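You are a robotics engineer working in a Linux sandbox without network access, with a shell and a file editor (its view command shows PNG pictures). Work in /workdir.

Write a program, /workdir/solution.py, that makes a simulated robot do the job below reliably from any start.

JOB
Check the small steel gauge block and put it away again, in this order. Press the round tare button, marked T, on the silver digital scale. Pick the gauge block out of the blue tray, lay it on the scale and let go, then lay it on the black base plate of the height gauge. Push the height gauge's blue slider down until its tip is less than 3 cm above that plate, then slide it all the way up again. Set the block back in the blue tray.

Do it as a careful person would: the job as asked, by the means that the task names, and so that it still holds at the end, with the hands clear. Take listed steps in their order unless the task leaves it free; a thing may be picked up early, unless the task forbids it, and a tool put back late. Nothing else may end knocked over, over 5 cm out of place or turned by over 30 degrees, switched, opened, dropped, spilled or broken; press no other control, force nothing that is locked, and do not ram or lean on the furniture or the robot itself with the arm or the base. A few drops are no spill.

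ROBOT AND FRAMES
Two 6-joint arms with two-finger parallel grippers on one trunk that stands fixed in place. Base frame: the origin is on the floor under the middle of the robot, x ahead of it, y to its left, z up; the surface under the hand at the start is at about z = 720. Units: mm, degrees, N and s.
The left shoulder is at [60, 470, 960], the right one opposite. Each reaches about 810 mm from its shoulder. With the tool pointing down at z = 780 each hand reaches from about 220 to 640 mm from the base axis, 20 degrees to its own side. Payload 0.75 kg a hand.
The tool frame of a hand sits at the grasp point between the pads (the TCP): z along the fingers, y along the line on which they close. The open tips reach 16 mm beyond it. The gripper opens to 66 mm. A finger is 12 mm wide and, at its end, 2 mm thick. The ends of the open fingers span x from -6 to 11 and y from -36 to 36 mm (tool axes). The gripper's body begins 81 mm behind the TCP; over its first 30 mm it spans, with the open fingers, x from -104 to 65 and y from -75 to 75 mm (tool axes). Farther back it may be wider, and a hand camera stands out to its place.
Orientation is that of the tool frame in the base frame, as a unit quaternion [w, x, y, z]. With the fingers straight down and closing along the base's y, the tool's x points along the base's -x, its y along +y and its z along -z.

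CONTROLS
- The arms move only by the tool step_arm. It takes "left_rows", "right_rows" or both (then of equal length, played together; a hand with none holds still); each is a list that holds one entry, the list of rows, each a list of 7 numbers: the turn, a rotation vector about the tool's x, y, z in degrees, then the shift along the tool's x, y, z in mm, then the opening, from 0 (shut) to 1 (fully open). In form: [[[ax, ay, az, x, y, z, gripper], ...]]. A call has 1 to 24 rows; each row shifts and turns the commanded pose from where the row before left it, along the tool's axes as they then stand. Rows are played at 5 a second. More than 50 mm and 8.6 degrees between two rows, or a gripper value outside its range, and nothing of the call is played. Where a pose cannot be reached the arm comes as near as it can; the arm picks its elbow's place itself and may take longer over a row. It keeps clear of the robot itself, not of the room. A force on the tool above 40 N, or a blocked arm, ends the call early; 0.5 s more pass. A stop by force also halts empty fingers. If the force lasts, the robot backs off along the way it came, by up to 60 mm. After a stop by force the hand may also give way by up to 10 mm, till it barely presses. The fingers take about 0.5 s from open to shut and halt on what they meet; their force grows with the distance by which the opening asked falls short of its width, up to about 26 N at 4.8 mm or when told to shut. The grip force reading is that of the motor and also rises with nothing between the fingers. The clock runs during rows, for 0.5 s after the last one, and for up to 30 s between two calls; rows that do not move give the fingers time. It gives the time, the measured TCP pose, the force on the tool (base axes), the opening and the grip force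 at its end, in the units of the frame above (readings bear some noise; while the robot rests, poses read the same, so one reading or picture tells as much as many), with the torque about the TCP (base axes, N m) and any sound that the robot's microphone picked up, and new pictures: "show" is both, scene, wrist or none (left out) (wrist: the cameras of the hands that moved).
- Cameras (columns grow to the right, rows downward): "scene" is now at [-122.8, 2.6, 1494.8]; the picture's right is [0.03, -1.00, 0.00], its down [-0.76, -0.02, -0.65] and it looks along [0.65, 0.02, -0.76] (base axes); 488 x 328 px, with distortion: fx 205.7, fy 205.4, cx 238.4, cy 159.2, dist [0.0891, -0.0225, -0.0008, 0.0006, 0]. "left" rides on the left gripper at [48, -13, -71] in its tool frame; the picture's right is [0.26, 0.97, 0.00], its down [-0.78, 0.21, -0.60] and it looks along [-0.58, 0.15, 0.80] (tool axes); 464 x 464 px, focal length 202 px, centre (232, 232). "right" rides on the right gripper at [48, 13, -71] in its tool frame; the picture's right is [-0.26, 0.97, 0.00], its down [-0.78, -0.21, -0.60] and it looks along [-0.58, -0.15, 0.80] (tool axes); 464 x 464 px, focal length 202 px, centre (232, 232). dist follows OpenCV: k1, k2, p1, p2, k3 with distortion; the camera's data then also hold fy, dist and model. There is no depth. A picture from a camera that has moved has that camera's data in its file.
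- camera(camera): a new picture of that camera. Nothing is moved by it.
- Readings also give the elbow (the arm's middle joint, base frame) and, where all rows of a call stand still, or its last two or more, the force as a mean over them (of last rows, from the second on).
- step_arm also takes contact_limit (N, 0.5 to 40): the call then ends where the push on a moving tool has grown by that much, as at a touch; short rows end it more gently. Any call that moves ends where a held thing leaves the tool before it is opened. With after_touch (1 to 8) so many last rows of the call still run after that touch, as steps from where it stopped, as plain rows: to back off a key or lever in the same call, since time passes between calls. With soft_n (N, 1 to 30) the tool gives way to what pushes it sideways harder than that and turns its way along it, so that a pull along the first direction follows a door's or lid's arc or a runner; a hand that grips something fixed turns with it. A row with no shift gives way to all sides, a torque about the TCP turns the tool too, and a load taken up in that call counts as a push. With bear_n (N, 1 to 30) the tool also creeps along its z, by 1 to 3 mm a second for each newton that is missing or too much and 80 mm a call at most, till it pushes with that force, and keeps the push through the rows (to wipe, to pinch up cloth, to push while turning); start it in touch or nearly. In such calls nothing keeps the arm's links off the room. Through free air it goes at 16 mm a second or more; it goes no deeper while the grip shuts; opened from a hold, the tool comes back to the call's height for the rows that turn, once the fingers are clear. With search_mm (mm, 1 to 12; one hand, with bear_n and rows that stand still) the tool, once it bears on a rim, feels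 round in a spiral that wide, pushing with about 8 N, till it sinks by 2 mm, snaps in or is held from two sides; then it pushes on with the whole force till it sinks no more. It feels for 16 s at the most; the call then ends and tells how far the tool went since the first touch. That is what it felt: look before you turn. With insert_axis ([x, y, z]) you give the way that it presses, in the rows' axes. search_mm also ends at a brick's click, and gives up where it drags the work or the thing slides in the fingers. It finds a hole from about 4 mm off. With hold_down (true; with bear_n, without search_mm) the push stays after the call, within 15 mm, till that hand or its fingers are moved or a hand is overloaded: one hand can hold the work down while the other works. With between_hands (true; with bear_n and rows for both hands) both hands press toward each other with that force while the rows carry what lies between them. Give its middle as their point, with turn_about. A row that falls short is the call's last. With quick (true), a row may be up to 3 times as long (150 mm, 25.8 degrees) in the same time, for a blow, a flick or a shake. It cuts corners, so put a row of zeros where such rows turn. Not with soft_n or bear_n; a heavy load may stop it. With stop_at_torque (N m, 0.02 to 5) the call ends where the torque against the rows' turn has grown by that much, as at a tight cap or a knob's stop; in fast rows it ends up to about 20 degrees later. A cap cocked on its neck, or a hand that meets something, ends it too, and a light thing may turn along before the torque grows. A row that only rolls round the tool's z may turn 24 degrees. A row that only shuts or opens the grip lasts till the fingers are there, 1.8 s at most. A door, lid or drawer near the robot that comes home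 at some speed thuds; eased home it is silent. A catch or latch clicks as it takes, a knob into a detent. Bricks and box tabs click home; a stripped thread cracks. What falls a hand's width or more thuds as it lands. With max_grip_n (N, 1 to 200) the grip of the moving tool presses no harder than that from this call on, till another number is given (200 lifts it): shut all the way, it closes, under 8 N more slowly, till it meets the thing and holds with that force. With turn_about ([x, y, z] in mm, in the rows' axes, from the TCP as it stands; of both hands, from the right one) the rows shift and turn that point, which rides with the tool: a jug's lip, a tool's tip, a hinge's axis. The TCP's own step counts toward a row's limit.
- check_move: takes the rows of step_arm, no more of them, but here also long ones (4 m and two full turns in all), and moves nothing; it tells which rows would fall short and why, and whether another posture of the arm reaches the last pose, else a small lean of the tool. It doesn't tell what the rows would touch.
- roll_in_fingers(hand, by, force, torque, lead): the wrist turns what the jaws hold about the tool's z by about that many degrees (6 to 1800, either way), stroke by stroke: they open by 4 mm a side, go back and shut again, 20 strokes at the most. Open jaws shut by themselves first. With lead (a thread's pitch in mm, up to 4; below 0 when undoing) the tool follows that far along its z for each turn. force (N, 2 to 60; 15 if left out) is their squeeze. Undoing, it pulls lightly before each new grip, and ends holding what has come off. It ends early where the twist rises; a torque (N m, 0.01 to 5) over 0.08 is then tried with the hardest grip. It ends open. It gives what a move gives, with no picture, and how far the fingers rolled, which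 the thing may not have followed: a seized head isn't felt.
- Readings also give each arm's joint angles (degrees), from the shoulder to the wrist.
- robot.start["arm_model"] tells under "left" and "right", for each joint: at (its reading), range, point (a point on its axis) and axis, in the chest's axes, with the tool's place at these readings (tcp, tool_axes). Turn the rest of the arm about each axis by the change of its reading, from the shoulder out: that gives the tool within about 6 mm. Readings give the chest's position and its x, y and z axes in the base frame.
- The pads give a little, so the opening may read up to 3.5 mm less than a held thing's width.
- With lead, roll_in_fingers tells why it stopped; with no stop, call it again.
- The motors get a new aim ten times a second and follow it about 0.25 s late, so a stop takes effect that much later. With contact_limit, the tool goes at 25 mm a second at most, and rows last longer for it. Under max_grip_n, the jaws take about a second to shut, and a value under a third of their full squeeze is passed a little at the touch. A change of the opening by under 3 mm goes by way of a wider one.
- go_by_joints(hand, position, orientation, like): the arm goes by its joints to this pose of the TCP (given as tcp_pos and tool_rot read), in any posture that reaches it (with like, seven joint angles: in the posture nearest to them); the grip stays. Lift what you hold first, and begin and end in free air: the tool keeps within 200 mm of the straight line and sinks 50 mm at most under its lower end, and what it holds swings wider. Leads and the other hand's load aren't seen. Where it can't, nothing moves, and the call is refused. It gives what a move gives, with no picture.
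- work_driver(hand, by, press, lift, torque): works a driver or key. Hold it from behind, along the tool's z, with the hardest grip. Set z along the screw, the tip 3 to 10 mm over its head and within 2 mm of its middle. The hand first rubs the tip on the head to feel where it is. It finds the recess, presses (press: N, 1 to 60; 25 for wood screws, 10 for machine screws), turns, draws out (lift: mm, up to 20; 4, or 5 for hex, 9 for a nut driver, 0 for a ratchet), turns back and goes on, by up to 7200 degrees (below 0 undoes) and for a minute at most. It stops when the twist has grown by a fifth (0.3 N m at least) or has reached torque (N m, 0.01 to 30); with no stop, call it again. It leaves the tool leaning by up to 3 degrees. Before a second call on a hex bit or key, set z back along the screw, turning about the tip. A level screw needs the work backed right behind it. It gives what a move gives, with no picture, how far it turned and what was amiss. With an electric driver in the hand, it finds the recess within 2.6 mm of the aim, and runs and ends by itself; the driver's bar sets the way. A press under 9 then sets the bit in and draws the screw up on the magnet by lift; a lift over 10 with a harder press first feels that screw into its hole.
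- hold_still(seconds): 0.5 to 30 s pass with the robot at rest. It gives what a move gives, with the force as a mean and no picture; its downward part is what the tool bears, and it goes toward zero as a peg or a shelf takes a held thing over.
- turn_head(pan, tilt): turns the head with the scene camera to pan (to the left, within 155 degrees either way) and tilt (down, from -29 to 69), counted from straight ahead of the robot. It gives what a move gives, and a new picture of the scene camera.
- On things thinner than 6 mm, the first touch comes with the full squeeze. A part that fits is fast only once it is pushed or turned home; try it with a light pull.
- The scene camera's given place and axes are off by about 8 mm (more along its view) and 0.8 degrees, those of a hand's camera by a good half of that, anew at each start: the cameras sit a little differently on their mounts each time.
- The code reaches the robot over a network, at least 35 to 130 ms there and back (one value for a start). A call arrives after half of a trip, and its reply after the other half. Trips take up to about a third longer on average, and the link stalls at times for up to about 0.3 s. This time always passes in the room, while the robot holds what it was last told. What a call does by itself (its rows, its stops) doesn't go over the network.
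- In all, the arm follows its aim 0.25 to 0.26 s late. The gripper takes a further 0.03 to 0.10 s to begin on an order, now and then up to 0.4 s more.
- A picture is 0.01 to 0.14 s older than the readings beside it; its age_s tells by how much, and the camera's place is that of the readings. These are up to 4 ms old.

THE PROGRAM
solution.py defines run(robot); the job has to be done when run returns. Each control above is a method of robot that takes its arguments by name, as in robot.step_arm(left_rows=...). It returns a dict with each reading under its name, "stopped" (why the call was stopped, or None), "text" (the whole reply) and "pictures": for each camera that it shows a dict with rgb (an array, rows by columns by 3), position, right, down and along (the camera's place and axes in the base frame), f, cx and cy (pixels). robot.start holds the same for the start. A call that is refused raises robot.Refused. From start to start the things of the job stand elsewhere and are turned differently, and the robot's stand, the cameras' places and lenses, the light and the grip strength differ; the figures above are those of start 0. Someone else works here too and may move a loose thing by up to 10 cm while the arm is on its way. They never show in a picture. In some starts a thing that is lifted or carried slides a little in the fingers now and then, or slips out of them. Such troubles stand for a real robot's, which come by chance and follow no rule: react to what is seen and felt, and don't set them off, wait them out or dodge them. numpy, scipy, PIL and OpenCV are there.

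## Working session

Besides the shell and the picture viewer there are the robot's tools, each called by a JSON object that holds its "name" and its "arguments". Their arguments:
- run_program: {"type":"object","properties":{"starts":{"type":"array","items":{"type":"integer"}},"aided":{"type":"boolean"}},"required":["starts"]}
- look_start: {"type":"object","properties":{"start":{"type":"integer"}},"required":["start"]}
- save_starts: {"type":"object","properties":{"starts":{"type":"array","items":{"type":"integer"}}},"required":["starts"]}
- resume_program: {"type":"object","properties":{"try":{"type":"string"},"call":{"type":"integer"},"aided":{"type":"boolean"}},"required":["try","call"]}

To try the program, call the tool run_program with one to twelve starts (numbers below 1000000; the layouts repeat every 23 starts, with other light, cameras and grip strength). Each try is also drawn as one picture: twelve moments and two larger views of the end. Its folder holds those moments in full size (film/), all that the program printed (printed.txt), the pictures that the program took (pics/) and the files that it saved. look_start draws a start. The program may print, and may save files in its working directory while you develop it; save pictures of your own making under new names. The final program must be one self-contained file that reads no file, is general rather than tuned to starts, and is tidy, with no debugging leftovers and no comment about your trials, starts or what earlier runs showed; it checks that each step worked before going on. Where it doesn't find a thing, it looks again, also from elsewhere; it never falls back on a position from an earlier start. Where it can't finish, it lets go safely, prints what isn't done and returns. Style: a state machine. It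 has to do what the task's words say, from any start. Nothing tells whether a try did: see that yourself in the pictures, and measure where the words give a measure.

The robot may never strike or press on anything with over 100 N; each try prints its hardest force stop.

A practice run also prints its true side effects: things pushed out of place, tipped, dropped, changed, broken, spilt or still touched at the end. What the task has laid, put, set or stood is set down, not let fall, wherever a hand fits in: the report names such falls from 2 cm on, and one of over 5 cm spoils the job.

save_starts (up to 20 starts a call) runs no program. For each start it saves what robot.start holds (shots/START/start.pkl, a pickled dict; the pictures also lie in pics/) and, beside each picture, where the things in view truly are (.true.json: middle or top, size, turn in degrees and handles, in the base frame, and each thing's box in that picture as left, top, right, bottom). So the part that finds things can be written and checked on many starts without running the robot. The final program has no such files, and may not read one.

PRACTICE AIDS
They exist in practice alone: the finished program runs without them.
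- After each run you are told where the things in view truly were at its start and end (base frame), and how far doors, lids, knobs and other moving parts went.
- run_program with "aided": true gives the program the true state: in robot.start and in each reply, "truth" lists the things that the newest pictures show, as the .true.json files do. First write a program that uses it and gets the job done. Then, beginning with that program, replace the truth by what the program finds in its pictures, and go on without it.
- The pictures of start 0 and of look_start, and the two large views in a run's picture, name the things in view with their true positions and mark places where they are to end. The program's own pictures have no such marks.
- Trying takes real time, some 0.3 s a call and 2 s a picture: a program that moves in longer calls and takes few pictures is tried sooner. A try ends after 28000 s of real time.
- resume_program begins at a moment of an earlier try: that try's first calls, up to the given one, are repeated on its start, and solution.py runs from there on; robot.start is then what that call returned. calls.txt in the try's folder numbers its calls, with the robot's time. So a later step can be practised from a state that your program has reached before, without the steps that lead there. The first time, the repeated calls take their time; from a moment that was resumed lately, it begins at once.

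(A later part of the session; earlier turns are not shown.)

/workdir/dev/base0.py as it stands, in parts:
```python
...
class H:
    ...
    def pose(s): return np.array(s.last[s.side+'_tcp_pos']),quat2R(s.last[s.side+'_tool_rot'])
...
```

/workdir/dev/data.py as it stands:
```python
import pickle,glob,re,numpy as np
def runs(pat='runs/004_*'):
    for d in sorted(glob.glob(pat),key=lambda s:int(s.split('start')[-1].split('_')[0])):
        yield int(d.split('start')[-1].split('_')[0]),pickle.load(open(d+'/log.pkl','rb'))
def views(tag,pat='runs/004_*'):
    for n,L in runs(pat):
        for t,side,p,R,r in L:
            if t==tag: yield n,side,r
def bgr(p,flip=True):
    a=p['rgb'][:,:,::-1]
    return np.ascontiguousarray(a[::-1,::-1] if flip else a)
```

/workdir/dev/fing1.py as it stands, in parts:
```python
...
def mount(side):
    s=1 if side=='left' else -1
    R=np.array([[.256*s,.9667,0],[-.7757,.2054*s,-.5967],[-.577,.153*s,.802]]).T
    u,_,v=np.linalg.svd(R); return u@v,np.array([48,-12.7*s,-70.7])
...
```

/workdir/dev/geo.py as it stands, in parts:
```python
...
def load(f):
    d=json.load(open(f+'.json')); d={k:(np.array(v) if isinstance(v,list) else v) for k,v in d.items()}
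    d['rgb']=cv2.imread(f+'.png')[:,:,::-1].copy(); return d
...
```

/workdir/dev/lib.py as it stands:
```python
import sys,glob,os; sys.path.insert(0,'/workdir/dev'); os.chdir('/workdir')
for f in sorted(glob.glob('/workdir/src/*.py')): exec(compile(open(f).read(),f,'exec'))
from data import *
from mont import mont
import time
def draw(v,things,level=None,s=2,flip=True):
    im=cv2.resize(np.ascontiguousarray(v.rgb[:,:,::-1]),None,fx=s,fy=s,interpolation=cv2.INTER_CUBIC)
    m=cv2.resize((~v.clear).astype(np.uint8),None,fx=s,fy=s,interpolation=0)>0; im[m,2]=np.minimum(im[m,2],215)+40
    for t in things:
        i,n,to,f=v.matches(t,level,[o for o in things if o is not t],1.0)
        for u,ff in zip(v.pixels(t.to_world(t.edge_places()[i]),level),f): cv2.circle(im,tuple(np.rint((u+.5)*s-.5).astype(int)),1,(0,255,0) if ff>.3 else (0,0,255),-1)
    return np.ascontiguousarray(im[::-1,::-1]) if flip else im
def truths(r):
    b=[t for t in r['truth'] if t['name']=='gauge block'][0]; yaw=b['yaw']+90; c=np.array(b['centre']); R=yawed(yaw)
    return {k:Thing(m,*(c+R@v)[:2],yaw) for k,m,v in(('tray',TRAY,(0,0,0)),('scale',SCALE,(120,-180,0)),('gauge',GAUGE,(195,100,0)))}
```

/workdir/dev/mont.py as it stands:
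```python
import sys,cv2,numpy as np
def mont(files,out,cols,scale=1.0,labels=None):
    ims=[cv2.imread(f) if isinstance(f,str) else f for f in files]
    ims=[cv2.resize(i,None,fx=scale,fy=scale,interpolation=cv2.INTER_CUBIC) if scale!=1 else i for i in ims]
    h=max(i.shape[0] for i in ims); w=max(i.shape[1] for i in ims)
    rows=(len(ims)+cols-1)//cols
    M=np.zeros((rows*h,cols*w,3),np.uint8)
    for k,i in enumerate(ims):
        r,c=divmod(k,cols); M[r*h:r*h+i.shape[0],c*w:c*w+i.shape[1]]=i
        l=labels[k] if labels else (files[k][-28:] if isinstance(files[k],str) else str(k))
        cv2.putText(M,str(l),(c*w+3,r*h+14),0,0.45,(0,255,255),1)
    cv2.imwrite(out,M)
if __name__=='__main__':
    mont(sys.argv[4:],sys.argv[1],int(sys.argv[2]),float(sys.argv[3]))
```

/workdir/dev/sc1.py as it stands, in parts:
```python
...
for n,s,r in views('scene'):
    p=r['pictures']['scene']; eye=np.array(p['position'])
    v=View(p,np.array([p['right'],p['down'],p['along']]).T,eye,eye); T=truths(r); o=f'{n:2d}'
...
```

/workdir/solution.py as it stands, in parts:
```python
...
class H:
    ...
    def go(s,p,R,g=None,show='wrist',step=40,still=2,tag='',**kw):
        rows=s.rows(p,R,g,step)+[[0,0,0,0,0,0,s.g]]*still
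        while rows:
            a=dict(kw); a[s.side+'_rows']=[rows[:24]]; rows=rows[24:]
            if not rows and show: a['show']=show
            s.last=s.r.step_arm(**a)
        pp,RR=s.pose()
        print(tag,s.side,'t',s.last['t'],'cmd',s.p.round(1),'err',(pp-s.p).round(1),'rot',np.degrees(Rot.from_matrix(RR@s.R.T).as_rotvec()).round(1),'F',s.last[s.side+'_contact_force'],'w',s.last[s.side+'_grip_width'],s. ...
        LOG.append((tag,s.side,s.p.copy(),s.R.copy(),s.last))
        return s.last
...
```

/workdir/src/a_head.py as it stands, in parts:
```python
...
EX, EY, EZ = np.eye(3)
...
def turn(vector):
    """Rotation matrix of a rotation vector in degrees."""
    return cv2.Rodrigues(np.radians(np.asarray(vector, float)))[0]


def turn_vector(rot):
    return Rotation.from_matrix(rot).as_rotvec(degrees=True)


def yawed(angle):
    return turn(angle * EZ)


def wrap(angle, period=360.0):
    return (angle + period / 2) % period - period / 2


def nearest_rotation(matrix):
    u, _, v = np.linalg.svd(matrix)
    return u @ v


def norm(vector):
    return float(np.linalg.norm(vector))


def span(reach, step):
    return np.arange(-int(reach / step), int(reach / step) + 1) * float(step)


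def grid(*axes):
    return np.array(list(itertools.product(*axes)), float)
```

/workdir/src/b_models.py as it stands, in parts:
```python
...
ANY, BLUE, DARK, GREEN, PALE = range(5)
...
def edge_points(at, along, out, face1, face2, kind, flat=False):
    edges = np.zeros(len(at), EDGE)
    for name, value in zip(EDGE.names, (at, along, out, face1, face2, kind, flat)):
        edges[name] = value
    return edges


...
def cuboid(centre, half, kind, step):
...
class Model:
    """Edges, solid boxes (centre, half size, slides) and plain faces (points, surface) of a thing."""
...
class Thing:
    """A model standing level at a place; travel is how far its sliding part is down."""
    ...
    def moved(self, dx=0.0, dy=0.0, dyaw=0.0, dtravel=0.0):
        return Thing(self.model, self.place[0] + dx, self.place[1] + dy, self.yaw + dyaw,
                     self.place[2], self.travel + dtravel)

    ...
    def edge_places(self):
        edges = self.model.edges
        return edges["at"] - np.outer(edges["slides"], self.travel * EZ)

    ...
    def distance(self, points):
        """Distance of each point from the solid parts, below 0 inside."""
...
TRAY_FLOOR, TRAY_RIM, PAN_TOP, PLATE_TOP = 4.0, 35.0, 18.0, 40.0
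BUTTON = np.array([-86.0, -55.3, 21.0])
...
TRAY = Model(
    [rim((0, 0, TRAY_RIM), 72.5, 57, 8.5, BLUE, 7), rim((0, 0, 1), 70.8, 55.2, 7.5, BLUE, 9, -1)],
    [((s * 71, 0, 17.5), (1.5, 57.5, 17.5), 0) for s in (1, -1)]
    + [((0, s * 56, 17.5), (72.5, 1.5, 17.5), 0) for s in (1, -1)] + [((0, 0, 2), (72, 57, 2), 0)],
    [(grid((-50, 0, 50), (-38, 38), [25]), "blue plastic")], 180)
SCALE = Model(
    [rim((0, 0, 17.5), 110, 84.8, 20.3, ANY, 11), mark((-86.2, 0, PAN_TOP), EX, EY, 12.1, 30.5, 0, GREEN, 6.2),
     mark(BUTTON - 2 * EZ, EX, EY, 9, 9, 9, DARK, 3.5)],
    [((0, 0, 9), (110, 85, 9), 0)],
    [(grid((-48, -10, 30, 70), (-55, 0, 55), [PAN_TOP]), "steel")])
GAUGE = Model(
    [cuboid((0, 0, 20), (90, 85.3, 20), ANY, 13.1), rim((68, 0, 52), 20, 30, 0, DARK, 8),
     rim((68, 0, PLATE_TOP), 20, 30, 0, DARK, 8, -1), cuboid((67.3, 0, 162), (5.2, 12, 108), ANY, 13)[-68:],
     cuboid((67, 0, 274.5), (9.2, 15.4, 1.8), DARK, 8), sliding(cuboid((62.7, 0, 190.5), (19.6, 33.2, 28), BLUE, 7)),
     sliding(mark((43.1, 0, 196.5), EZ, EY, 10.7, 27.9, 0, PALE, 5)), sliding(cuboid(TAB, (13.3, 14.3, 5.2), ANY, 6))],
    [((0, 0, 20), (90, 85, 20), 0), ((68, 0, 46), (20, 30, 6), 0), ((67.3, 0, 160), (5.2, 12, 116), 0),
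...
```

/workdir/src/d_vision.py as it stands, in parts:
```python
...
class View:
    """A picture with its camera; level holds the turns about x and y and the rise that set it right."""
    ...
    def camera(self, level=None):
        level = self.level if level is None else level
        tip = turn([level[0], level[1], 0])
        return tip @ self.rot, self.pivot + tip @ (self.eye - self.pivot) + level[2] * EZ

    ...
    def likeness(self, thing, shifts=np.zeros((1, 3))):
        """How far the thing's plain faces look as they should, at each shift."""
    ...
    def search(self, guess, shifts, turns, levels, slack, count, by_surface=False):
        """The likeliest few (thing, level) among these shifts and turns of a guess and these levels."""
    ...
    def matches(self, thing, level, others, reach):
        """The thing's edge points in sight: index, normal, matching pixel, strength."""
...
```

```bash
cd /workdir; cat > src/e_camera.py <<'E'


# ---------------------------------------------------------------- the hand cameras

def finger_outline(width, eye):
    """The outline of both fingers as a hand camera sees it, in the tool frame."""
    parts = []
    for side in (1, -1):
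        corners = np.array([(-16.1, 4.2, -30), (-0.5, 0, 16), (10, 0, 16), (15.5, 15.7, -15)])
        corners = (corners + (width / 2 + 0.15) * EY) * (1, side, 1)
        for start, end, count in zip(corners, corners[1:], (16, 5, 12)):
            at = start + np.outer((np.arange(count) + 0.5) / count, end - start)
            parts.append(edge_points(at, (end - start) / norm(end - start), at - corners.mean(0),
                                     eye - at, eye - at, DARK, True))
    return Model(parts, [])


class Mount:
    """Where a camera sits on its hand, in the tool frame."""

    FINGER_HULLS = ([(-1, -1, 17), (11, -1, 17), (11, 3, 17), (-26, 4, -55), (-26, 30, -55), (19, 22, -28), (19, 3, -28)],
                    [(19, 3, -24), (19, 28, -24), (26, 3, -42), (26, 32, -42), (-26, 4, -55), (-26, 32, -55),
                     (-26, 4, -80), (-26, 32, -80), (22, 4, -78), (22, 32, -78)])

    def __init__(self, picture, pose):
        self.rot = nearest_rotation(pose.rot.T @ axes_of(picture))
        self.eye = pose.to_local(picture["position"])

    def measure(self, picture, width):
        """The camera's turn and place as the fingers in this picture give them, or None."""
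        view = View(picture, self.rot, self.eye, self.eye)
        guess = Thing(finger_outline(width, self.eye), 0, 0, 0, 0)
        shifts = grid(span(12, 1.5), span(12, 1.5), [0])
        tries = view.search(guess, shifts, [0], grid([0], [0], span(12, 3)), 3, 8)
        fits = [view.fit([g], [(6, 6, 0.4, 0)], level, (0.4, 0.4, 6), (5, 3, 2, 1.5, 1.5)) for g, level in tries]
        (fingers,), level = max(fits, key=lambda fit: fit[0][0].score, default=([guess], None))
        if fingers.score < 0.4:
            return None
        rot, eye = view.camera(level)
        return yawed(-fingers.yaw) @ rot, fingers.to_local(eye), fingers.score

    def blind(self, picture, width, laden):
        """The pixels that the fingers and their load cover."""
        hulls = [(np.array(hull) + width / 2 * EY) * (1, side, 1) for hull in self.FINGER_HULLS for side in (1, -1)]
        if laden:
            hulls.append(PAD + grid((-22, 22), (-width / 2 - 2, width / 2 + 2), (-14, 14)))
        mask = np.zeros(np.shape(picture["rgb"])[:2], np.uint8)
        for hull in hulls:
            local = (hull - self.eye) @ self.rot
            pixels = picture["f"] * local[:, :2] / np.maximum(local[:, 2:], 2) + (picture["cx"], picture["cy"])
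            cv2.fillConvexPoly(mask, cv2.convexHull(pixels.astype(np.int32)), 1)
        return cv2.dilate(mask, np.ones((5, 5))) > 0
E
python - <<'E'
s=open('/workdir/src/a_head.py').read()
s=s.replace('''def grid(*axes):
    return np.array(list(itertools.product(*axes)), float)
''','''def grid(*axes):
    return np.array(list(itertools.product(*axes)), float)


def axes_of(picture):
    return np.array([picture["right"], picture["down"], picture["along"]], float).T


class Pose:
    """Place and turn of a tool."""

    def __init__(self, place, rot):
        self.place = np.array(place, float)
        self.rot = rot

    def to_world(self, local):
        return np.asarray(local) @ self.rot.T + self.place

    def to_local(self, points):
        return (np.asarray(points) - self.place) @ self.rot

    def shifted(self, vector):
        return Pose(self.place + vector, self.rot)

    def raised(self, height):
        return self.shifted(height * EZ)

    def backed(self, distance):
        return self.shifted(-distance * self.rot[:, 2])

    def line_to(self, other, step, degrees=7.0):
        """Evenly spaced poses on the straight way to another one."""
        shift, twist = other.place - self.place, turn_vector(other.rot @ self.rot.T)
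        count = max(1, math.ceil(norm(shift) / step), math.ceil(norm(twist) / degrees))
        return [Pose(self.place + shift * i / count, turn(twist * i / count) @ self.rot) for i in range(1, count + 1)]
''')
open('/workdir/src/a_head.py','w').write(s)
E
cat > dev/fing2.py <<'E'
from lib import *
MO=pickle.load(open('dev/mounts.pkl','rb')); import fing1
def rp(r,s): q=r[s+'_tool_rot']; return Pose(r[s+'_tcp_pos'],Rotation.from_quat([*q[1:],q[0]]).as_matrix())
for n,L in runs():
    for s in('left','right'):
        d=MO[n,s]; R,c=fing1.mount(s); R=turn(d[:3])@R; c=c+d[3:]; o=f'{n:2d} {s[0]}'
        for t,_,g,_,r in L:
            if t=='fing' and g>.1:
                t0=time.time(); m=Mount(r['pictures'][s],rp(r,s)); x=m.measure(r['pictures'][s],r[s+'_grip_width'])
                o+=' | none' if x is None else f' | {x[2]:.2f} tip{(R@(x[0].T@([5,0,16]-x[1]))+c-[5,0,16]).round(1)} r{turn_vector(x[0]@R.T).round(1)}'
        print(o,round(time.time()-t0,1))
E
python dev/fing2.py
```

```text
 1 l | 0.74 tip[ 0.2 -0.5 -0.8] r[ 0. -0. -0.] | 0.62 tip[ 0.7 -0.7 -2.1] r[ 0.1 -0.  -0. ] | 0.77 tip[-0.  -0.5 -0.6] r[ 0.  -0.1  0.2] 0.5
 1 r | 0.76 tip[ 0.  -0.3 -0. ] r[-0.  -0.1 -0.2] | 0.75 tip[ 0.4 -0.2 -0.9] r[-0.  -0.1 -0.4] | 0.78 tip[ 0.2 -0.3 -0.4] r[-0.1 -0.1 -0.2] 1.4
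 2 l | 0.76 tip[ 0.  -0.4 -0.4] r[0.1 0.1 0.1] | 0.71 tip[-0.3 -0.4  0.4] r[0.1 0.1 0.2] | 0.80 tip[ 0.  -0.5 -0.5] r[0.1 0.1 0.1] 0.5
 2 r | 0.79 tip[ 0.2 -0.5 -0.6] r[ 0.1 -0.   0.2] | 0.82 tip[-0.3 -0.6  0.7] r[ 0.  -0.   0.3] | 0.80 tip[ 0.1 -0.5 -0.4] r[ 0.1 -0.   0.2] 0.5
 3 l | 0.61 tip[ 0.1 -0.4 -0.5] r[ 0.1  0.  -0. ] | 0.63 tip[ 1.2 -1.2 -3.6] r[-0.  -0.   0.1] | 0.72 tip[ 0.  -0.5 -0.3] r[0.1 0.  0.1] 1.1
 3 r | 0.78 tip[ 0.  -0.4 -0.1] r[-0.2 -0.2 -0.3] | 0.76 tip[ 0.8 -0.1 -1.8] r[-0.1 -0.2 -0.4] | 0.76 tip[ 0.2 -0.3 -0.5] r[-0.2 -0.2 -0.1] 0.5
 5 l | 0.81 tip[ 0.2 -0.4 -0.7] r[0.  0.1 0. ] | 0.80 tip[-0.  -0.4  0. ] r[0.1 0.  0. ] | 0.80 tip[ 0.1 -0.4 -0.4] r[0. 0. 0.] 0.5
 5 r | 0.73 tip[ 0.2 -0.3 -0.4] r[ 0.  -0.1 -0.2] | 0.73 tip[ 1.1  0.1 -2.6] r[-0.  -0.2 -0.3] | 0.68 tip[ 0.1 -0.3 -0.2] r[ 0.  -0.2 -0.2] 1.1
 6 l | 0.63 tip[ 2.2 -2.5 -6.7] r[-0.1 -0.2  0.5] | 0.61 tip[ 2.1 -1.6 -5.4] r[-0.1 -0.2  0.3] | 0.70 tip[ 0.  -0.4 -0. ] r[ 0.1 -0.1  0.1] 0.4
 6 r | 0.61 tip[ 0.3 -0.3 -0.7] r[ 0.1 -0.1  0.1] | 0.55 tip[ 1.6  0.8 -4.5] r[ 0.2 -0.1 -0.3] | 0.67 tip[ 0.1 -0.5 -0.3] r[ 0.  -0.1  0.1] 0.5
 7 l | 0.70 tip[ 0.2 -0.5 -0.8] r[-0.   0.2 -0. ] | 0.58 tip[ 0.1 -0.5 -0.8] r[-0.1  0.2 -0. ] | 0.73 tip[-0.1 -0.5 -0.4] r[-0.1  0.1 -0. ] 0.9
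 7 r | 0.76 tip[-0.  -0.4 -0.2] r[0.  0.1 0.1] | 0.73 tip[ 0.3 -0.2 -1. ] r[0.  0.1 0. ] | 0.77 tip[ 0.1 -0.4 -0.6] r[0.  0.1 0.1] 0.4
10 l | 0.73 tip[ 0.  -0.5 -0.4] r[0.  0.2 0.2] | 0.75 tip[ 0.1 -0.5 -0.7] r[0.1 0.2 0.3] | 0.65 tip[ 0.  -0.6 -0.5] r[-0.   0.2  0.2] 0.5
10 r | 0.78 tip[-0.  -0.5 -0.3] r[-0.1  0.1  0. ] | 0.79 tip[-0.  -0.5 -0.2] r[-0.2  0.1 -0. ] | 0.75 tip[ 0.1 -0.4 -0.7] r[-0.2  0.1 -0.1] 0.4
14 l | 0.73 tip[ 0.3 -0.5 -0.9] r[-0. -0. -0.] | 0.71 tip[ 0.1 -0.5 -0.8] r[0.  0.1 0. ] | 0.72 tip[ 0.  -0.4 -0.4] r[-0.   0.1  0. ] 0.4
14 r | 0.69 tip[ 0.1 -0.4 -0.4] r[ 0.1 -0.   0. ] | 0.70 tip[ 0.6  0.1 -1.8] r[ 0.2 -0.  -0. ] | 0.72 tip[ 0.1 -0.4 -0.3] r[0.1 0.  0. ] 0.5
20 l | 0.74 tip[ 0.1 -0.5 -0.5] r[ 0.1 -0.1  0.1] | 0.66 tip[ 2.5 -1.9 -7. ] r[-0.  -0.1  0.3] | 0.79 tip[ 0.1 -0.5 -0.6] r[-0.  -0.1  0.1] 0.4
20 r | 0.58 tip[ 0.1 -0.3 -0.3] r[-0.1 -0.  -0.1] | 0.55 tip[ 0.3 -0.2 -0.9] r[-0.  -0.  -0.2] | 0.59 tip[ 0.  -0.4 -0.2] r[-0.1 -0.1 -0. ] 0.5
31 l | 0.68 tip[ 0.1 -0.5 -0.6] r[-0. -0. -0.] | 0.63 tip[ 0.4 -0.5 -1.2] r[ 0.  -0.1 -0.1] | 0.71 tip[ 0.2 -0.5 -0.8] r[-0.  -0.1  0. ] 1.2
31 r | 0.77 tip[ 0.3 -0.5 -0.9] r[-0.  -0.1  0.3] | 0.77 tip[ 0.4 -0.3 -1.2] r[ 0.  -0.1  0.4] | 0.73 tip[ 0.2 -0.6 -0.6] r[-0.  -0.1  0.2] 0.4
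36 l | 0.68 tip[ 0.1 -0.4 -0.2] r[-0.  -0.1 -0.1] | 0.64 tip[ 1.7 -1.4 -4.4] r[-0.2 -0.  -0.1] | 0.67 tip[ 0.  -0.4 -0.4] r[-0.1 -0.2 -0. ] 0.5
36 r | 0.58 tip[ 0.2 -0.2 -0.6] r[ 0.1 -0.  -0. ] | 0.53 tip[ 0.1 -0.3 -0.3] r[ 0.1 -0.1  0. ] | 0.71 tip[ 0.2 -0.3 -0.5] r[ 0.  0. -0.] 0.5
39 l | 0.71 tip[ 2.2 -2.5 -6.7] r[-0.2  0.   0.3] | 0.76 tip[ 1.7 -1.4 -4.7] r[-0.1  0.   0. ] | 0.71 tip[ 0.1 -0.4 -0.4] r[-0.1  0.  -0.1] 0.4
39 r | 0.69 tip[ 0.1 -0.4 -0.3] r[-0.1 -0.  -0.1] | 0.66 tip[ 0.7 -0.1 -1.7] r[-0.1  0.  -0.1] | 0.69 tip[ 0.1 -0.4 -0.5] r[-0.1 -0.  -0. ] 0.4
```

```bash
cd /workdir; cat > dev/fing3.py <<'E'
from lib import *
def rp(r,s): q=r[s+'_tool_rot']; return Pose(r[s+'_tcp_pos'],Rotation.from_quat([*q[1:],q[0]]).as_matrix())
S=[];ims=[]
for n in range(40):
    r=pickle.load(open(f'shots/{n}/start.pkl','rb'))
    for s in('left','right'):
        p=r['pictures'][s]; m=Mount(p,rp(r,s)); x=m.measure(p,r[s+'_grip_width'])
        S.append((x[2] if x else 0,n,s,(x[1]-m.eye).round(1) if x else None))
        if x:
            v=View(p,x[0],x[1],x[1]); ims.append((x[2],n,s,draw(v,[Thing(finger_outline(r[s+'_grip_width'],m.eye),0,0,0,0)],s=2)[60:560,130:800]))
S.sort(key=lambda a:a[0]); print(S[:8]); print(np.std([a[3] for a in S if a[0]],0),np.mean([a[3] for a in S if a[0]],0),p['cx'])
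ims.sort(key=lambda a:a[0]); mont([i[3] for i in ims[:6]],'v/a.png',3,.9,[str(i[1:3])+f'{i[0]:.2f}' for i in ims[:6]])
E
python dev/fing3.py
```

```text
[(np.float64(0.5555845087444049), 12, 'right', array([ 3.2,  8. , -3.9])), (np.float64(0.5866841541164682), 37, 'right', array([-1.6,  1.4,  6.4])), (np.float64(0.5948155756935581), 20, 'right', array([ 6.9, -0.4, -2.9])), (np.float64(0.6159125555888478), 38, 'right', array([ 0.7, -0.5, -0.4])), (np.float64(0.6195149639521514), 29, 'left', array([ 3.9, -7.6, -1.9])), (np.float64(0.6200978980184747), 35, 'right', array([-0.6, -1. , -2.3])), (np.float64(0.6311320742355586), 19, 'right', array([-0.6, -1.3, -2.1])), (np.float64(0.6462485800846751), 13, 'right', array([-0.6,  3.4, -0.2]))]
[3.73536959 2.82431297 4.96603715] [ 0.46625 -0.1475  -0.485  ] 232.0
```

View /workdir/v/a.png

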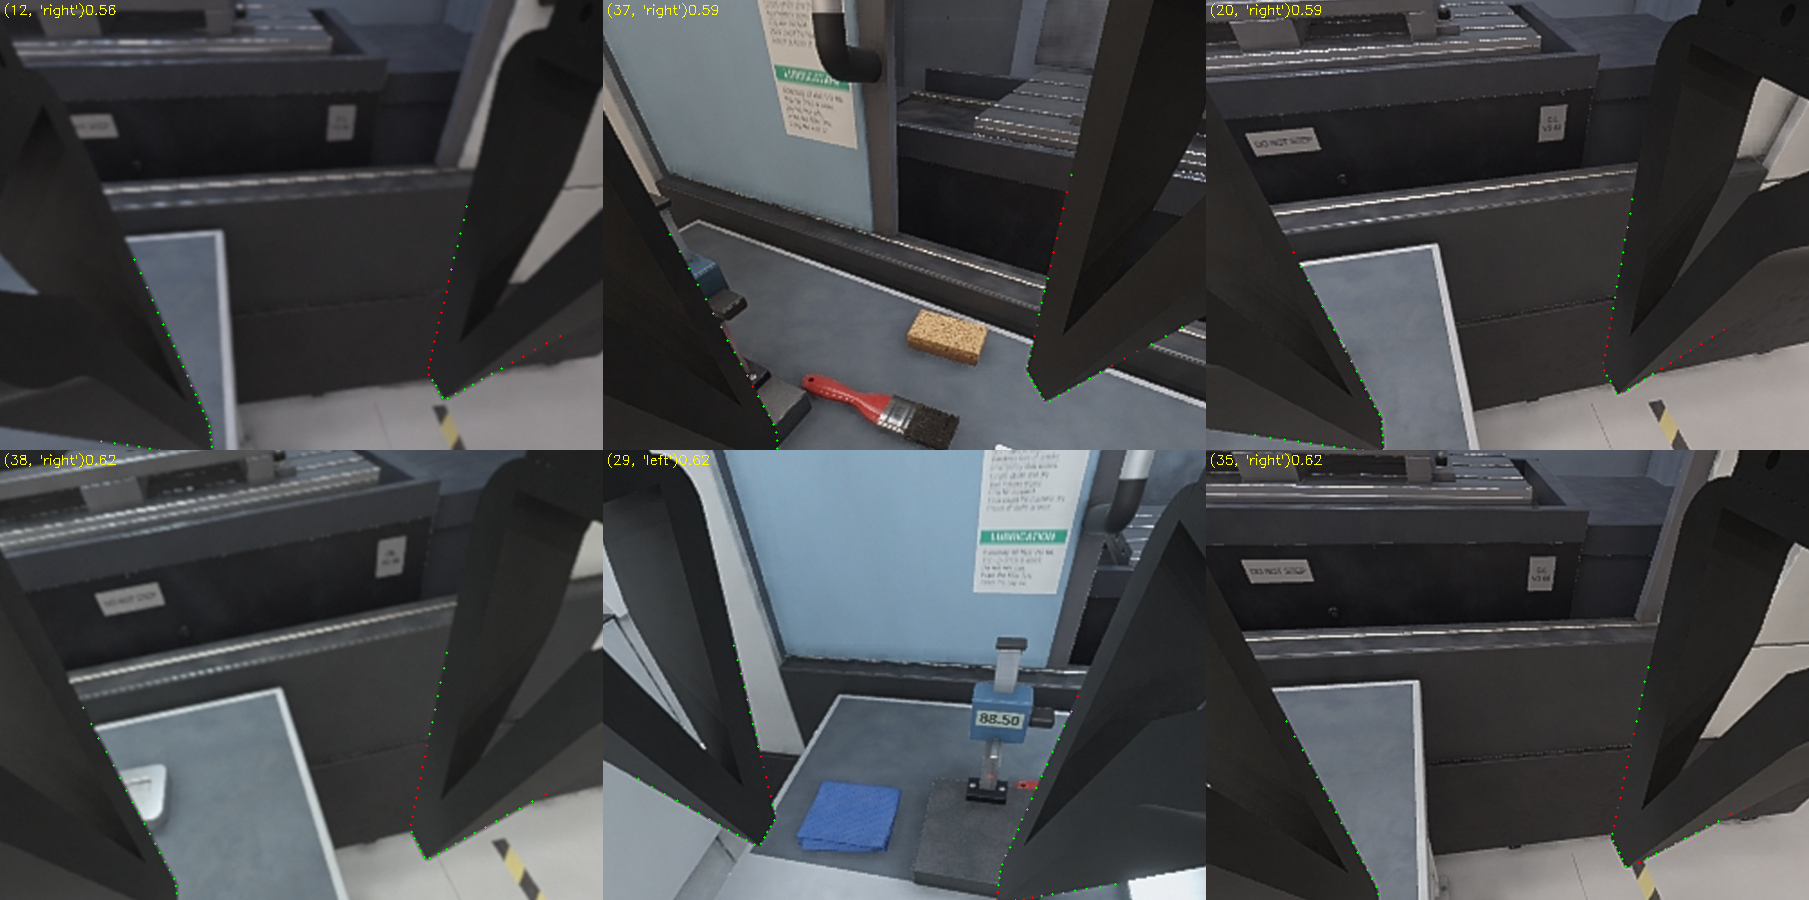

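```bash
cd /workdir; cat > src/f_arm.py <<'E'


# ---------------------------------------------------------------- reach and clearance

UPPER_ARM, FOREARM, HAND_LENGTH, FULL_OPENING = 305.8, 300.0, 199.8, 66.0
TOOL_ON_WRIST = np.array([[0, 0, 1], [0, 1, 0], [-1, 0, 0]], float)
PAD = np.array([4.7, 0, 12.0])
FINGERTIP = np.array([4.7, 0, 16.0])
TIP_CORNERS = np.array([(-0.5, 0, 16), (10.2, 0, 16)])
PLATFORM = Thing(Model([np.zeros(0, EDGE)], [((-125, 0, 420), (300, 620, 415), 0)]), 0, 0, 0, 0)
CLUTTER_TOP = BENCH + 32


def pointing(heading, tilt, roll=0):
    """Tool axes with the fingers down, then swung out by tilt toward the heading."""
    return yawed(heading) @ turn(-tilt * EY) @ np.diag([-1.0, 1, -1]) @ yawed(roll)


@functools.lru_cache(maxsize=None)
def hand_points(opening):
    """Points all over the outside of a hand, in the tool frame."""
    sections = np.array([[(-0.5, 0, 16), (-0.5, 2, 16), (10, 0, 16), (10, 2, 16)],
                         [(-19, 4, -38), (-19, 22, -38), (22, 3, -38), (22, 27, -38)],
                         [(-26, 4, -80), (-26, 32, -80), (26, 4, -80), (26, 32, -80)]])
    finger = np.vstack([*np.linspace(sections[0], sections[1], 7), *np.linspace(sections[1], sections[2], 4)[1:]])
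    finger = finger + opening / 2 * EY
    return np.vstack([finger, finger * (1, -1, 1), grid((38, 52, 65), (-25, 0, 25), (-58, -75, -95)),
                      grid(span(34, 17), span(75, 15), [-81]), grid((-34, 34), span(75, 25), [-111]),
                      grid((-104, -87, -70, -52), span(34, 17), [-100]), grid([-104], (-30, 0, 30), (-130, -160)),
                      grid((-45, 45), (-45, 45), (-140, -170, -200, -230))])


def clearances(points, things, floor):
    return np.min([points[:, 2] - floor] + [thing.distance(points) for thing in [PLATFORM, *things]], axis=0)


class Arm:
    """Joints here are heading, slopes of upper arm and forearm, and the wrist's twist, bend and roll."""

    def __init__(self, side):
        self.shoulder = np.array([60.0, 470.0 if side == "left" else -470.0, 960.0])

    def joints(self, pose):
        way = pose.backed(HAND_LENGTH).place - self.shoulder
        reach = norm(way)
        heading, slope = math.degrees(math.atan2(way[1], way[0])), math.degrees(math.asin(way[2] / reach))
        above, below = (math.degrees(math.acos(np.clip((a * a + reach * reach - b * b) / (2 * a * reach), -1, 1)))
                        for a, b in ((UPPER_ARM, FOREARM), (FOREARM, UPPER_ARM)))
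        hand = turn((slope - below) * EY) @ yawed(-heading) @ pose.rot @ TOOL_ON_WRIST.T
        wrist = (math.atan2(hand[1, 0], -hand[2, 0]), math.acos(np.clip(hand[0, 0], -1, 1)),
                 math.atan2(hand[0, 1], hand[0, 2]))
        return np.array([heading, slope + above, slope - below, *np.degrees(wrist)])

    def elbow_and_wrist(self, joints):
        elbow = self.shoulder + UPPER_ARM * yawed(joints[0]) @ turn(-joints[1] * EY) @ EX
        return elbow, elbow + FOREARM * yawed(joints[0]) @ turn(-joints[2] * EY) @ EX

    def pose(self, joints):
        heading, _, slope, twist, bend, roll = joints
        rot = yawed(heading) @ turn(-slope * EY) @ turn(twist * EX) @ turn(bend * EY) @ turn(roll * EX)
        return Pose(self.elbow_and_wrist(joints)[1] + HAND_LENGTH * rot[:, 0], rot @ TOOL_ON_WRIST)

    @staticmethod
    def spare(joints):
        """Degrees left to the nearest joint limit or straight joint."""
        heading, upper, fore, twist, bend, roll = joints
        return min(130 - abs(heading), upper - 9.5, (upper - fore - 20) / 2, 155 - upper + fore,
                   170 - abs(twist), bend - 12, 123 - bend, 170 - abs(roll))

    def swing(self, start, end, step):
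        """Poses from one to another with all joints turning evenly."""
        first, last = self.joints(start), self.joints(end)
        count = max(len(start.line_to(end, 0.8 * step)), math.ceil(np.abs(last - first).max() / 6))
        return [self.pose(joints) for joints in np.linspace(first, last, count + 1)[1:]]

    def within_reach(self, pose):
        """The pose drawn in level toward the shoulder as far as needed."""
        way = pose.backed(HAND_LENGTH).place - self.shoulder
        excess = norm(way[:2]) - math.sqrt(max(565 ** 2 - way[2] ** 2, 0))
        return pose.shifted(-max(excess, 0) * way * (1, 1, 0) / norm(way[:2]))
E
cat > src/g_hand.py <<'E'


# ---------------------------------------------------------------- a hand

class Trouble(Exception):
    """A step did not go as it should."""


class Hand:
    """One arm and gripper; its poses are the readings set right by the level of its last look."""

    def __init__(self, robot, side):
        self.robot, self.side = robot, side
        self.arm = Arm(side)
        self.level = np.zeros(3)
        self.opening = FULL_OPENING
        self.laden = False
        self.note(robot.start)
        self.mount = Mount(robot.start["pictures"][side], self.read)

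    def note(self, reply):
        self.reply = reply
        w, x, y, z = reply[f"{self.side}_tool_rot"]
        self.read = Pose(reply[f"{self.side}_tcp_pos"], Rotation.from_quat([x, y, z, w]).as_matrix())
        self.width = reply[f"{self.side}_grip_width"]

    @property
    def pose(self):
        return Pose(self.read.place + self.level[2] * EZ, turn(self.level * (1, 1, 0)) @ self.read.rot)

    def as_read(self, pose):
        return Pose(pose.place - self.level[2] * EZ, turn(self.level * (-1, -1, 0)) @ pose.rot)

    def joints(self, pose):
        return self.arm.joints(self.as_read(pose))

    def follow(self, path, rest=1, **options):
        """Play a path of poses, then some rows at rest; returns why it was cut short, or None."""
        poses = [self.read] + [self.as_read(pose) for pose in path]
        steps = [[*turn_vector(a.rot.T @ b.rot), *a.to_local(b.place)] for a, b in zip(poses, poses[1:])]
        rows = [[*map(float, step), self.opening / FULL_OPENING] for step in steps + [[0] * 6] * rest]
        for first in range(0, len(rows), 24):
            self.note(self.robot.step_arm(**{f"{self.side}_rows": [rows[first:first + 24]]}, **options))
            if self.reply["stopped"]:
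                break
        return self.reply["stopped"]

    def move(self, path):
        stopped = self.follow(path)
        if stopped:
            raise Trouble(f"the {self.side} arm was stopped: {stopped}")

    def settle(self, pose, across, upright=6.0, step=25):
        """Go straight to a pose, and correct until the readings are that near to it."""
        for _ in range(6):
            miss = pose.place - self.pose.place
            if norm(miss[:2]) < across and abs(miss[2]) < upright and norm(turn_vector(pose.rot @ self.pose.rot.T)) < 2.5:
                return
            self.move(self.pose.line_to(pose, step))

    def set_opening(self, opening):
        self.opening = opening
        self.follow([], rest=4)

    def view(self):
        self.follow([], show="wrist")
        picture = self.reply["pictures"][self.side]
        view = View(picture, self.read.rot @ self.mount.rot, self.read.to_world(self.mount.eye), self.read.place,
                    self.mount.blind(picture, self.width, self.laden))
        view.level = self.level
        return view

    def outline(self, pose, opening):
        """Points on the hand and along the underside of the forearm."""
        elbow, wrist = self.arm.elbow_and_wrist(self.arm.joints(pose))
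        return np.vstack([pose.to_world(hand_points(round(opening))), np.linspace(elbow, wrist, 8) - 45 * EZ])

    def strain(self, poses, things, opening):
        """How ill these working poses suit the arm: 0 is at ease, infinite is out of the question."""
        spare = min(self.arm.spare(self.joints(pose)) for pose in poses)
        if spare < 1:
            return math.inf
        room = math.inf
        for pose in poses:
            points = self.outline(pose, opening)
            far = np.linalg.norm(pose.to_local(points) * (1, 0, 1) - FINGERTIP, axis=1)
            room = min(room, (clearances(points, things, BENCH) * 80 / np.clip(far, 1, 80))[far > 25].min())
        if room < 4:
            return math.inf
        return (max(10 - spare, 0) / 5) ** 2 + (max(25 - room, 0) / 10) ** 2

    def route(self, goal, things):
        """The most direct way to a pose that keeps clear of the things."""
        start, step = self.pose, 25 if self.laden else 42
        tall = max(things, key=lambda thing: thing.model.edges["at"][:, 2].max(), default=PLATFORM)

        def room(pose):
            return clearances(self.outline(pose, max(self.opening, self.width)), things, CLUTTER_TOP).min()

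        def via(pose, back, height):
            away = (pose.place - tall.place) * (1, 1, 0)
            return self.arm.within_reach(pose.raised(height - pose.place[2]).shifted(back * away / max(norm(away), 1)))

        def margin(path):
            joints = np.array([self.joints(pose) for pose in [start] + path])
            if np.abs(np.diff(joints, axis=0)).max() > 25:
                return -math.inf
            if min(map(self.arm.spare, joints)) < min(self.arm.spare(joints[0]), 0):
                return -math.inf
            return min(room(pose) - min(25, *(r - 2 + 0.25 * norm(pose.place - end.place) for end, r in ends))
                       for pose in path)

        def paths():
            yield start.line_to(goal, step)
            top = max(start.place[2], goal.place[2])
            for lift, back in sorted(itertools.product((0, 30, 80, 160, 290), (0, 60, 130)), key=sum):
                a, b = via(start, back, top + lift), via(goal, back, top + lift)
                for middle in (a.line_to(b, step), self.arm.swing(a, b, step)):
                    yield start.line_to(a, step) + middle + b.line_to(goal, step)

        ends = [(start, room(start)), (goal, room(goal))]
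        best, best_margin = None, -12
        for path in paths():
            found = margin(path)
            if found >= 0:
                return path
            if found > best_margin:
                best, best_margin = path, found
        if best is None:
            raise Trouble(f"there is no clear way for the {self.side} hand")
        return best

    def travel(self, goal, things):
        path = self.route(goal, things)
        self.move([pose for a, b in zip([self.pose] + path, path) for pose in a.line_to(b, 48, 8.4)])
        self.settle(goal, 10, 12)
E
python - <<'E'
s=open('/workdir/src/e_camera.py').read()
s=s.replace('''        self.eye = pose.to_local(picture["position"])

    def measure(self, picture, width):
        """The camera's turn and place as the fingers in this picture give them, or None."""
        view = View(picture, self.rot, self.eye, self.eye)
        guess = Thing(finger_outline(width, self.eye), 0, 0, 0, 0)
''','''        self.eye = pose.to_local(picture["position"])
        self.given = self.rot, self.eye, self.eye
        self.score = 0.0

    def measure(self, picture, width):
        """Take the camera's turn and place from the open fingers, if this picture shows them best."""
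        view = View(picture, *self.given)
        guess = Thing(finger_outline(width, view.eye), 0, 0, 0, 0)
''').replace('''        if fingers.score < 0.4:
            return None
        rot, eye = view.camera(level)
        return yawed(-fingers.yaw) @ rot, fingers.to_local(eye), fingers.score
''','''        if fingers.score > max(self.score, 0.4):
            rot, eye = view.camera(level)
            self.rot, self.eye, self.score = yawed(-fingers.yaw) @ rot, fingers.to_local(eye), fingers.score
''')
open('/workdir/src/e_camera.py','w').write(s)
E
cat > dev/t3.py <<'E'
from lib import *
a=Arm('left')
for R in (pointing(10,20),pointing(0,70,90)):
    p=Pose([500,200,850],R); j=a.joints(p); q=a.pose(j); print(j.round(1),(q.place-p.place).round(3),np.abs(q.rot-R).max().round(5))
print(len(hand_points(40)))
E
python dev/t3.py
```

```text
[-37.1  47.6 -29.6  19.6  48.2 -58.7] [0. 0. 0.] 0.0
[-46.9  45.  -59.3 118.8  51.6 -61.5] [ 0.  0. -0.] 0.0
218
```

```bash
cd /workdir; cat >> src/b_models.py <<'E'


def block_model(half):
    centre = half[2] * EZ
    model = Model([cuboid(centre, half, ANY, 2.5)], [(centre, half, 0)], symmetry=180)
    model.half = np.array(half)
    return model


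BLOCK = block_model((17.5, 10, 4.5))
MODELS = {"tray": TRAY, "scale": SCALE, "gauge": GAUGE}
# Where a block can lie on each thing: middle and half size of the whole top, and of the part meant for it.
TOPS = {"tray": ((0, 0, TRAY_FLOOR), (69, 54)), "scale": ((0, 0, PAN_TOP), (110, 85)),
        "gauge": ((0, 0, PLATE_TOP), (90, 85))}
BEDS = {"tray": TOPS["tray"], "scale": ((18, 0, PAN_TOP), (70, 73)), "gauge": ((-27, 0, PLATE_TOP), (60, 75))}
E
sed -i '/^BLOCK_HALF/d' src/b_models.py
cat > src/h_bench.py <<'E'


# ---------------------------------------------------------------- what is known of the bench

FINE = (9, 6, 4, 3, 2, 1.5)
SURE = 0.42


def plane(reach, step):
    return grid(span(reach, step), span(reach, step), [0])


def best_fit(view, tries, spread, level_spread, reaches, others=()):
    """The best (thing, level) that these tries lead to, or (None, None)."""
    fits = [view.fit([guess], [spread], level, level_spread, reaches, others) for guess, level in tries]
    return max(((things[0], level) for things, level in fits), key=lambda fit: fit[0].score, default=(None, None))


def head_view(picture):
    """The view of the head camera, blind where the robot's own platform is."""
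    eye = np.array(picture["position"], float)
    view = View(picture, axes_of(picture), eye, eye)
    corners = view.pixels(grid((-100, 182), (-620, 620), [835]))
    view.clear &= cv2.fillConvexPoly(np.zeros(view.clear.shape, np.uint8), cv2.convexHull(corners.astype(np.int32)), 1) == 0
    return view


class Bench:
    """The things as last seen, and the block with the name of what it lies on."""

    def __init__(self):
        self.things = {}
        self.block, self.support = None, "tray"

    def all(self, but=None):
        return [thing for name, thing in self.things.items() if name != but]

    def update(self, name, thing):
        if name == self.support and self.block:
            old = self.things[name]
            x, y, z = thing.to_world(old.to_local(self.block.place))
            self.block = Thing(self.block.model, x, y, self.block.yaw + thing.yaw - old.yaw, z)
        self.things[name] = thing

    def overview(self, view, name):
        """Search the whole bench for a thing; returns it, or None."""
        model = MODELS[name]
        shifts = grid(np.arange(170, 900, 14), span(800, 14), [0])
        guess = Thing(model, 0, 0, 0, travel=self.things[name].travel if name in self.things else 0)
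        tries = view.search(guess, shifts, np.arange(0, model.symmetry, 10), [view.level], 2, 12, by_surface=True)
        found = [view.fit([g], [(20, 20, 10, 0)], level, (0.5, 0.5, 8), (4, 3, 2, 1.5, 1))[0][0] for g, level in tries]
        for thing in found:
            thing.score *= view.likeness(thing)[0]
        return max((thing for thing in found if thing.score > 0.36), key=lambda thing: thing.score, default=None)

    def survey(self, view, name):
        """Find a thing near where it was, and the view's level with it; tells whether it was found."""
        guess, others = self.things[name], self.all(but=name)
        tilts = view.level + grid(span(3, 3), span(3, 3), [0])
        best, level = None, None
        for shifts, turns in ((plane(42, 6), span(4, 4)), (plane(140, 7), span(30, 6))):
            tries = view.search(guess, shifts, turns, tilts, 4, 5) + [(guess, view.level)]
            if guess.model is SCALE:
                tries += [(g.moved(dyaw=180), lv) for g, lv in tries[:2]]
            best, level = best_fit(view, tries, (30, 30, 8, 0), (4, 4, 12), FINE, others)
            if best.score > SURE + 0.06:
                break
        if best.score < SURE or best.seen < 0.15:
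            return False
        found = {name: best}
        for other in set(self.things) - {name}:
            tries = view.search(self.things[other], plane(54, 6), span(4, 4), [level], 3, 2)
            thing, _ = best_fit(view, tries, (20, 20, 5, 0), (0.5, 0.5, 2), FINE[1:], [best])
            if thing and thing.score > SURE and thing.seen > 0.3:
                found[other] = thing
        things, view.level = view.fit(list(found.values()), [(10, 10, 3, 0)] * len(found), level, (3, 3, 10), FINE[2:])
        for key, thing in zip(found, things):
            self.update(key, thing)
        return True

    def spot_block(self, view, support, centre, reach, model=BLOCK):
        """The block that best fits the view on that support, within reach of a place."""
        shifts = plane(reach, 3)
        height = BENCH + (TOPS[support][0][2] if support else 0)
        guess = Thing(model, centre[0], centre[1], 0, height)
        shifts = shifts[self.lies_on(support, guess.place + shifts)]
        if not len(shifts):
            return None
        tries = view.search(guess, shifts, np.arange(0, 180, 10), [view.level], 2, 6)
        return best_fit(view, tries, (5, 5, 8, 0), (0, 0, 2), (3, 2, 1.5, 1.5), self.all())[0]

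    def lies_on(self, support, places, areas=TOPS):
        if support is None:
            return ~np.any([self.lies_on(name, places) for name in self.things], axis=0)
        centre, half = areas[support]
        return (np.abs(self.things[support].to_local(places) - centre)[..., :2] < half).all(-1)
E
cat > dev/rec.py <<'E'

# ---- development only: recording
import pickle as _pk, time as _tm
class Rec:
    def __init__(s,robot): s._r=robot; s.log=[('start',{},robot.start)]; s.start=robot.start; s.Refused=robot.Refused
    def __getattr__(s,n):
        f=getattr(s._r,n)
        def g(**k):
            r=f(**k); s.log.append((n,k,r)); return r
        return g
    def dump(s): _pk.dump(s.log,open('log.pkl','wb'))
def _draw(v,things,name):
    s=2; im=cv2.resize(np.ascontiguousarray(v.rgb[:,:,::-1]),None,fx=s,fy=s,interpolation=cv2.INTER_CUBIC)
    things=[t for t in things if t]
    for t in things:
        i,n,to,f=v.matches(t,None,[o for o in things if o is not t],1.0)
        for u,ff in zip(v.pixels(t.to_world(t.edge_places()[i])),f): cv2.circle(im,tuple(np.rint((u+.5)*s-.5).astype(int)),1,(0,255,0) if ff>.3 else (0,0,255),-1)
    cv2.imwrite(name+'.jpg',np.ascontiguousarray(im[::-1,::-1]) if v.width==v.height else im)
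_F=None
def say(*a):
    global _F
    _F=_F or open('trace.txt','w')
    print(*[np.round(x,1).tolist() if isinstance(x,np.ndarray) else round(float(x),2) if isinstance(x,(float,np.floating)) else x for x in a],file=_F,flush=True)
E
cat > dev/e3.py <<'E'
def grip_pose(place, heading, tilt):
    rot = pointing(heading, tilt)
    origin = place - rot @ PAD
    origin[2] = place[2] - (TIP_CORNERS @ rot.T)[:, 2].min()
    return Pose(origin, rot)
def st(tag,h):
    r=h.reply; s=h.side
    say(tag,r['t'],h.pose.place,'F',r[s+'_contact_force'],r.get(s+'_mean force'),'w',h.width,r[s+'_finger_force'],r['stopped'],{k:v for k,v in r.items() if 'sound' in k or 'hear' in k})
def run(robot):
    robot=Rec(robot)
    try: job(robot)
    finally: robot.dump()
def job(robot):
    H={s:Hand(robot,s) for s in('left','right')}; B=Bench()
    for s,h in H.items():
        h.mount.measure(robot.start['pictures'][s],h.width)
        h.park=Pose([330,h.arm.shoulder[1],1120],pointing(0,0)); h.move(h.pose.line_to(h.park,42))
    v=head_view(robot.turn_head(pan=0,tilt=52)['pictures']['scene'])
    for k in MODELS: B.things[k]=B.overview(v,k); say(k,B.things[k].place,B.things[k].yaw,B.things[k].score)
    def survey(h,k,tag):
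        v=h.view(); ok=B.survey(v,k); h.level=v.level; t=B.things[k]; say(tag,ok,t.score,t.seen,t.place,t.yaw,v.level); _draw(v,B.all()+[B.block],tag); return v
    def best(places,opening,heads=None):
        C=[]
        for h in H.values():
            for tilt in (12,20,28,36):
                for a in (heads if heads is not None else range(-90,91,15)):
                    C.append((sum(h.strain([grip_pose(p,a,tilt)],B.all(),opening) for p in places)+tilt/30+abs(h.joints(grip_pose(places[0],a,tilt))[5])/200,h.side,a,tilt))
        c=min(C); say('plan',c); return H[c[1]],c[2],c[3]
    btn=lambda:B.things['scale'].to_world(BUTTON)
    h,a,tilt=best([btn()],0)
    h.travel(grip_pose(btn(),a,tilt).backed(130),B.all()); survey(h,'scale','a1')
    h.opening=0; h.settle(grip_pose(btn(),a,tilt).raised(45),3); st('h45',h); survey(h,'scale','a2')
    def press():
        rot=pointing(a,tilt); return Pose(btn()-rot@TIP_CORNERS[1],rot)
    h.settle(press().raised(15),1.5); st('h15',h); survey(h,'scale','a3'); h.settle(press().raised(8),1.5,3); say('target',press().place)
    for i in range(12):
        h.follow([h.pose.raised(-2)],rest=2); st('down',h)
    say(h.reply['text']); _draw(h.view(),[B.things['scale']],'a4')
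    for i in range(8):
        h.follow([h.pose.raised(6)],rest=2); st('up',h)
    h.settle(press().raised(40),3); h.settle(press().raised(15),1.5); st('h15',h)
    h.follow(h.pose.line_to(press().raised(-20),3),contact_limit=6); st('limit6',h); say(h.reply['text'])
    h.settle(press().raised(90),10,12); h.opening=66; h.travel(h.park,B.all())
    T=B.things['tray']; c=T.to_world([0,0,4])
    h,a,tilt=best([c],44,[T.yaw,T.yaw+180])
    h.travel(grip_pose(c,a,tilt).backed(130),B.all()); v=survey(h,'tray','b1')
    B.block=B.spot_block(v,'tray',B.things['tray'].place,70); say('block',B.block.place,B.block.yaw,B.block.score); _draw(v,B.all()+[B.block],'b1')
    h.opening=44
    gp=lambda:grip_pose(B.block.place,a+wrap(B.block.yaw-a,180),tilt)
    def track(tag):
        v=h.view(); b,lv=best_fit(v,v.search(B.block,plane(15,2),span(6,3),[v.level],3,3),(10,10,5,0),(.5,.5,4),FINE[2:]); v.level=lv; h.level=lv; B.block=b
        say(tag,b.place,b.yaw,b.score,lv); _draw(v,B.all()+[B.block],tag)
    for z in(45,16): h.settle(gp().raised(z),2); st('hov',h); track(f'b{z}')
    h.settle(gp().raised(12),1.5); say('target',gp().place)
    h.follow(h.pose.line_to(gp().raised(-15),3),contact_limit=5); st('limit5',h)
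    h.set_opening(0); st('shut',h); h.laden=True; _draw(h.view(),[B.block],'b5')
    h.settle(gp().raised(90),10); st('lift',h); B.block=None
    S=B.things['scale']; c=S.to_world([0,25 if h.side=='left' else -25,18]); a=h.joints(grip_pose(c,a,tilt))[0]
    h.travel(grip_pose(c,a,tilt).backed(100),B.all()); st('carried',h); survey(h,'scale','c1')
    c=B.things['scale'].to_world([0,25 if h.side=='left' else -25,18]); g=grip_pose(c,a,tilt)
    h.settle(g.raised(20),3); say('target',g.place)
    h.follow(h.pose.line_to(g.raised(-15),3),contact_limit=5); st('limit5',h)
    h.laden=False; h.set_opening(44); st('open',h); h.settle(g.raised(45),4); B.support='scale'; B.block=Thing(BLOCK,c[0],c[1],a,c[2]); track('c2')
    h.opening=66; h.settle(g.backed(130),8); v=survey(h,'scale','c3'); b=B.spot_block(v,'scale',c,100); say('block',b.place,b.yaw,b.score); _draw(v,B.all()+[b],'c3')
E
cat src/*.py dev/rec.py dev/e3.py > solution.py; python -c "exec(open('solution.py').read())"
```

```text
(no output)
```

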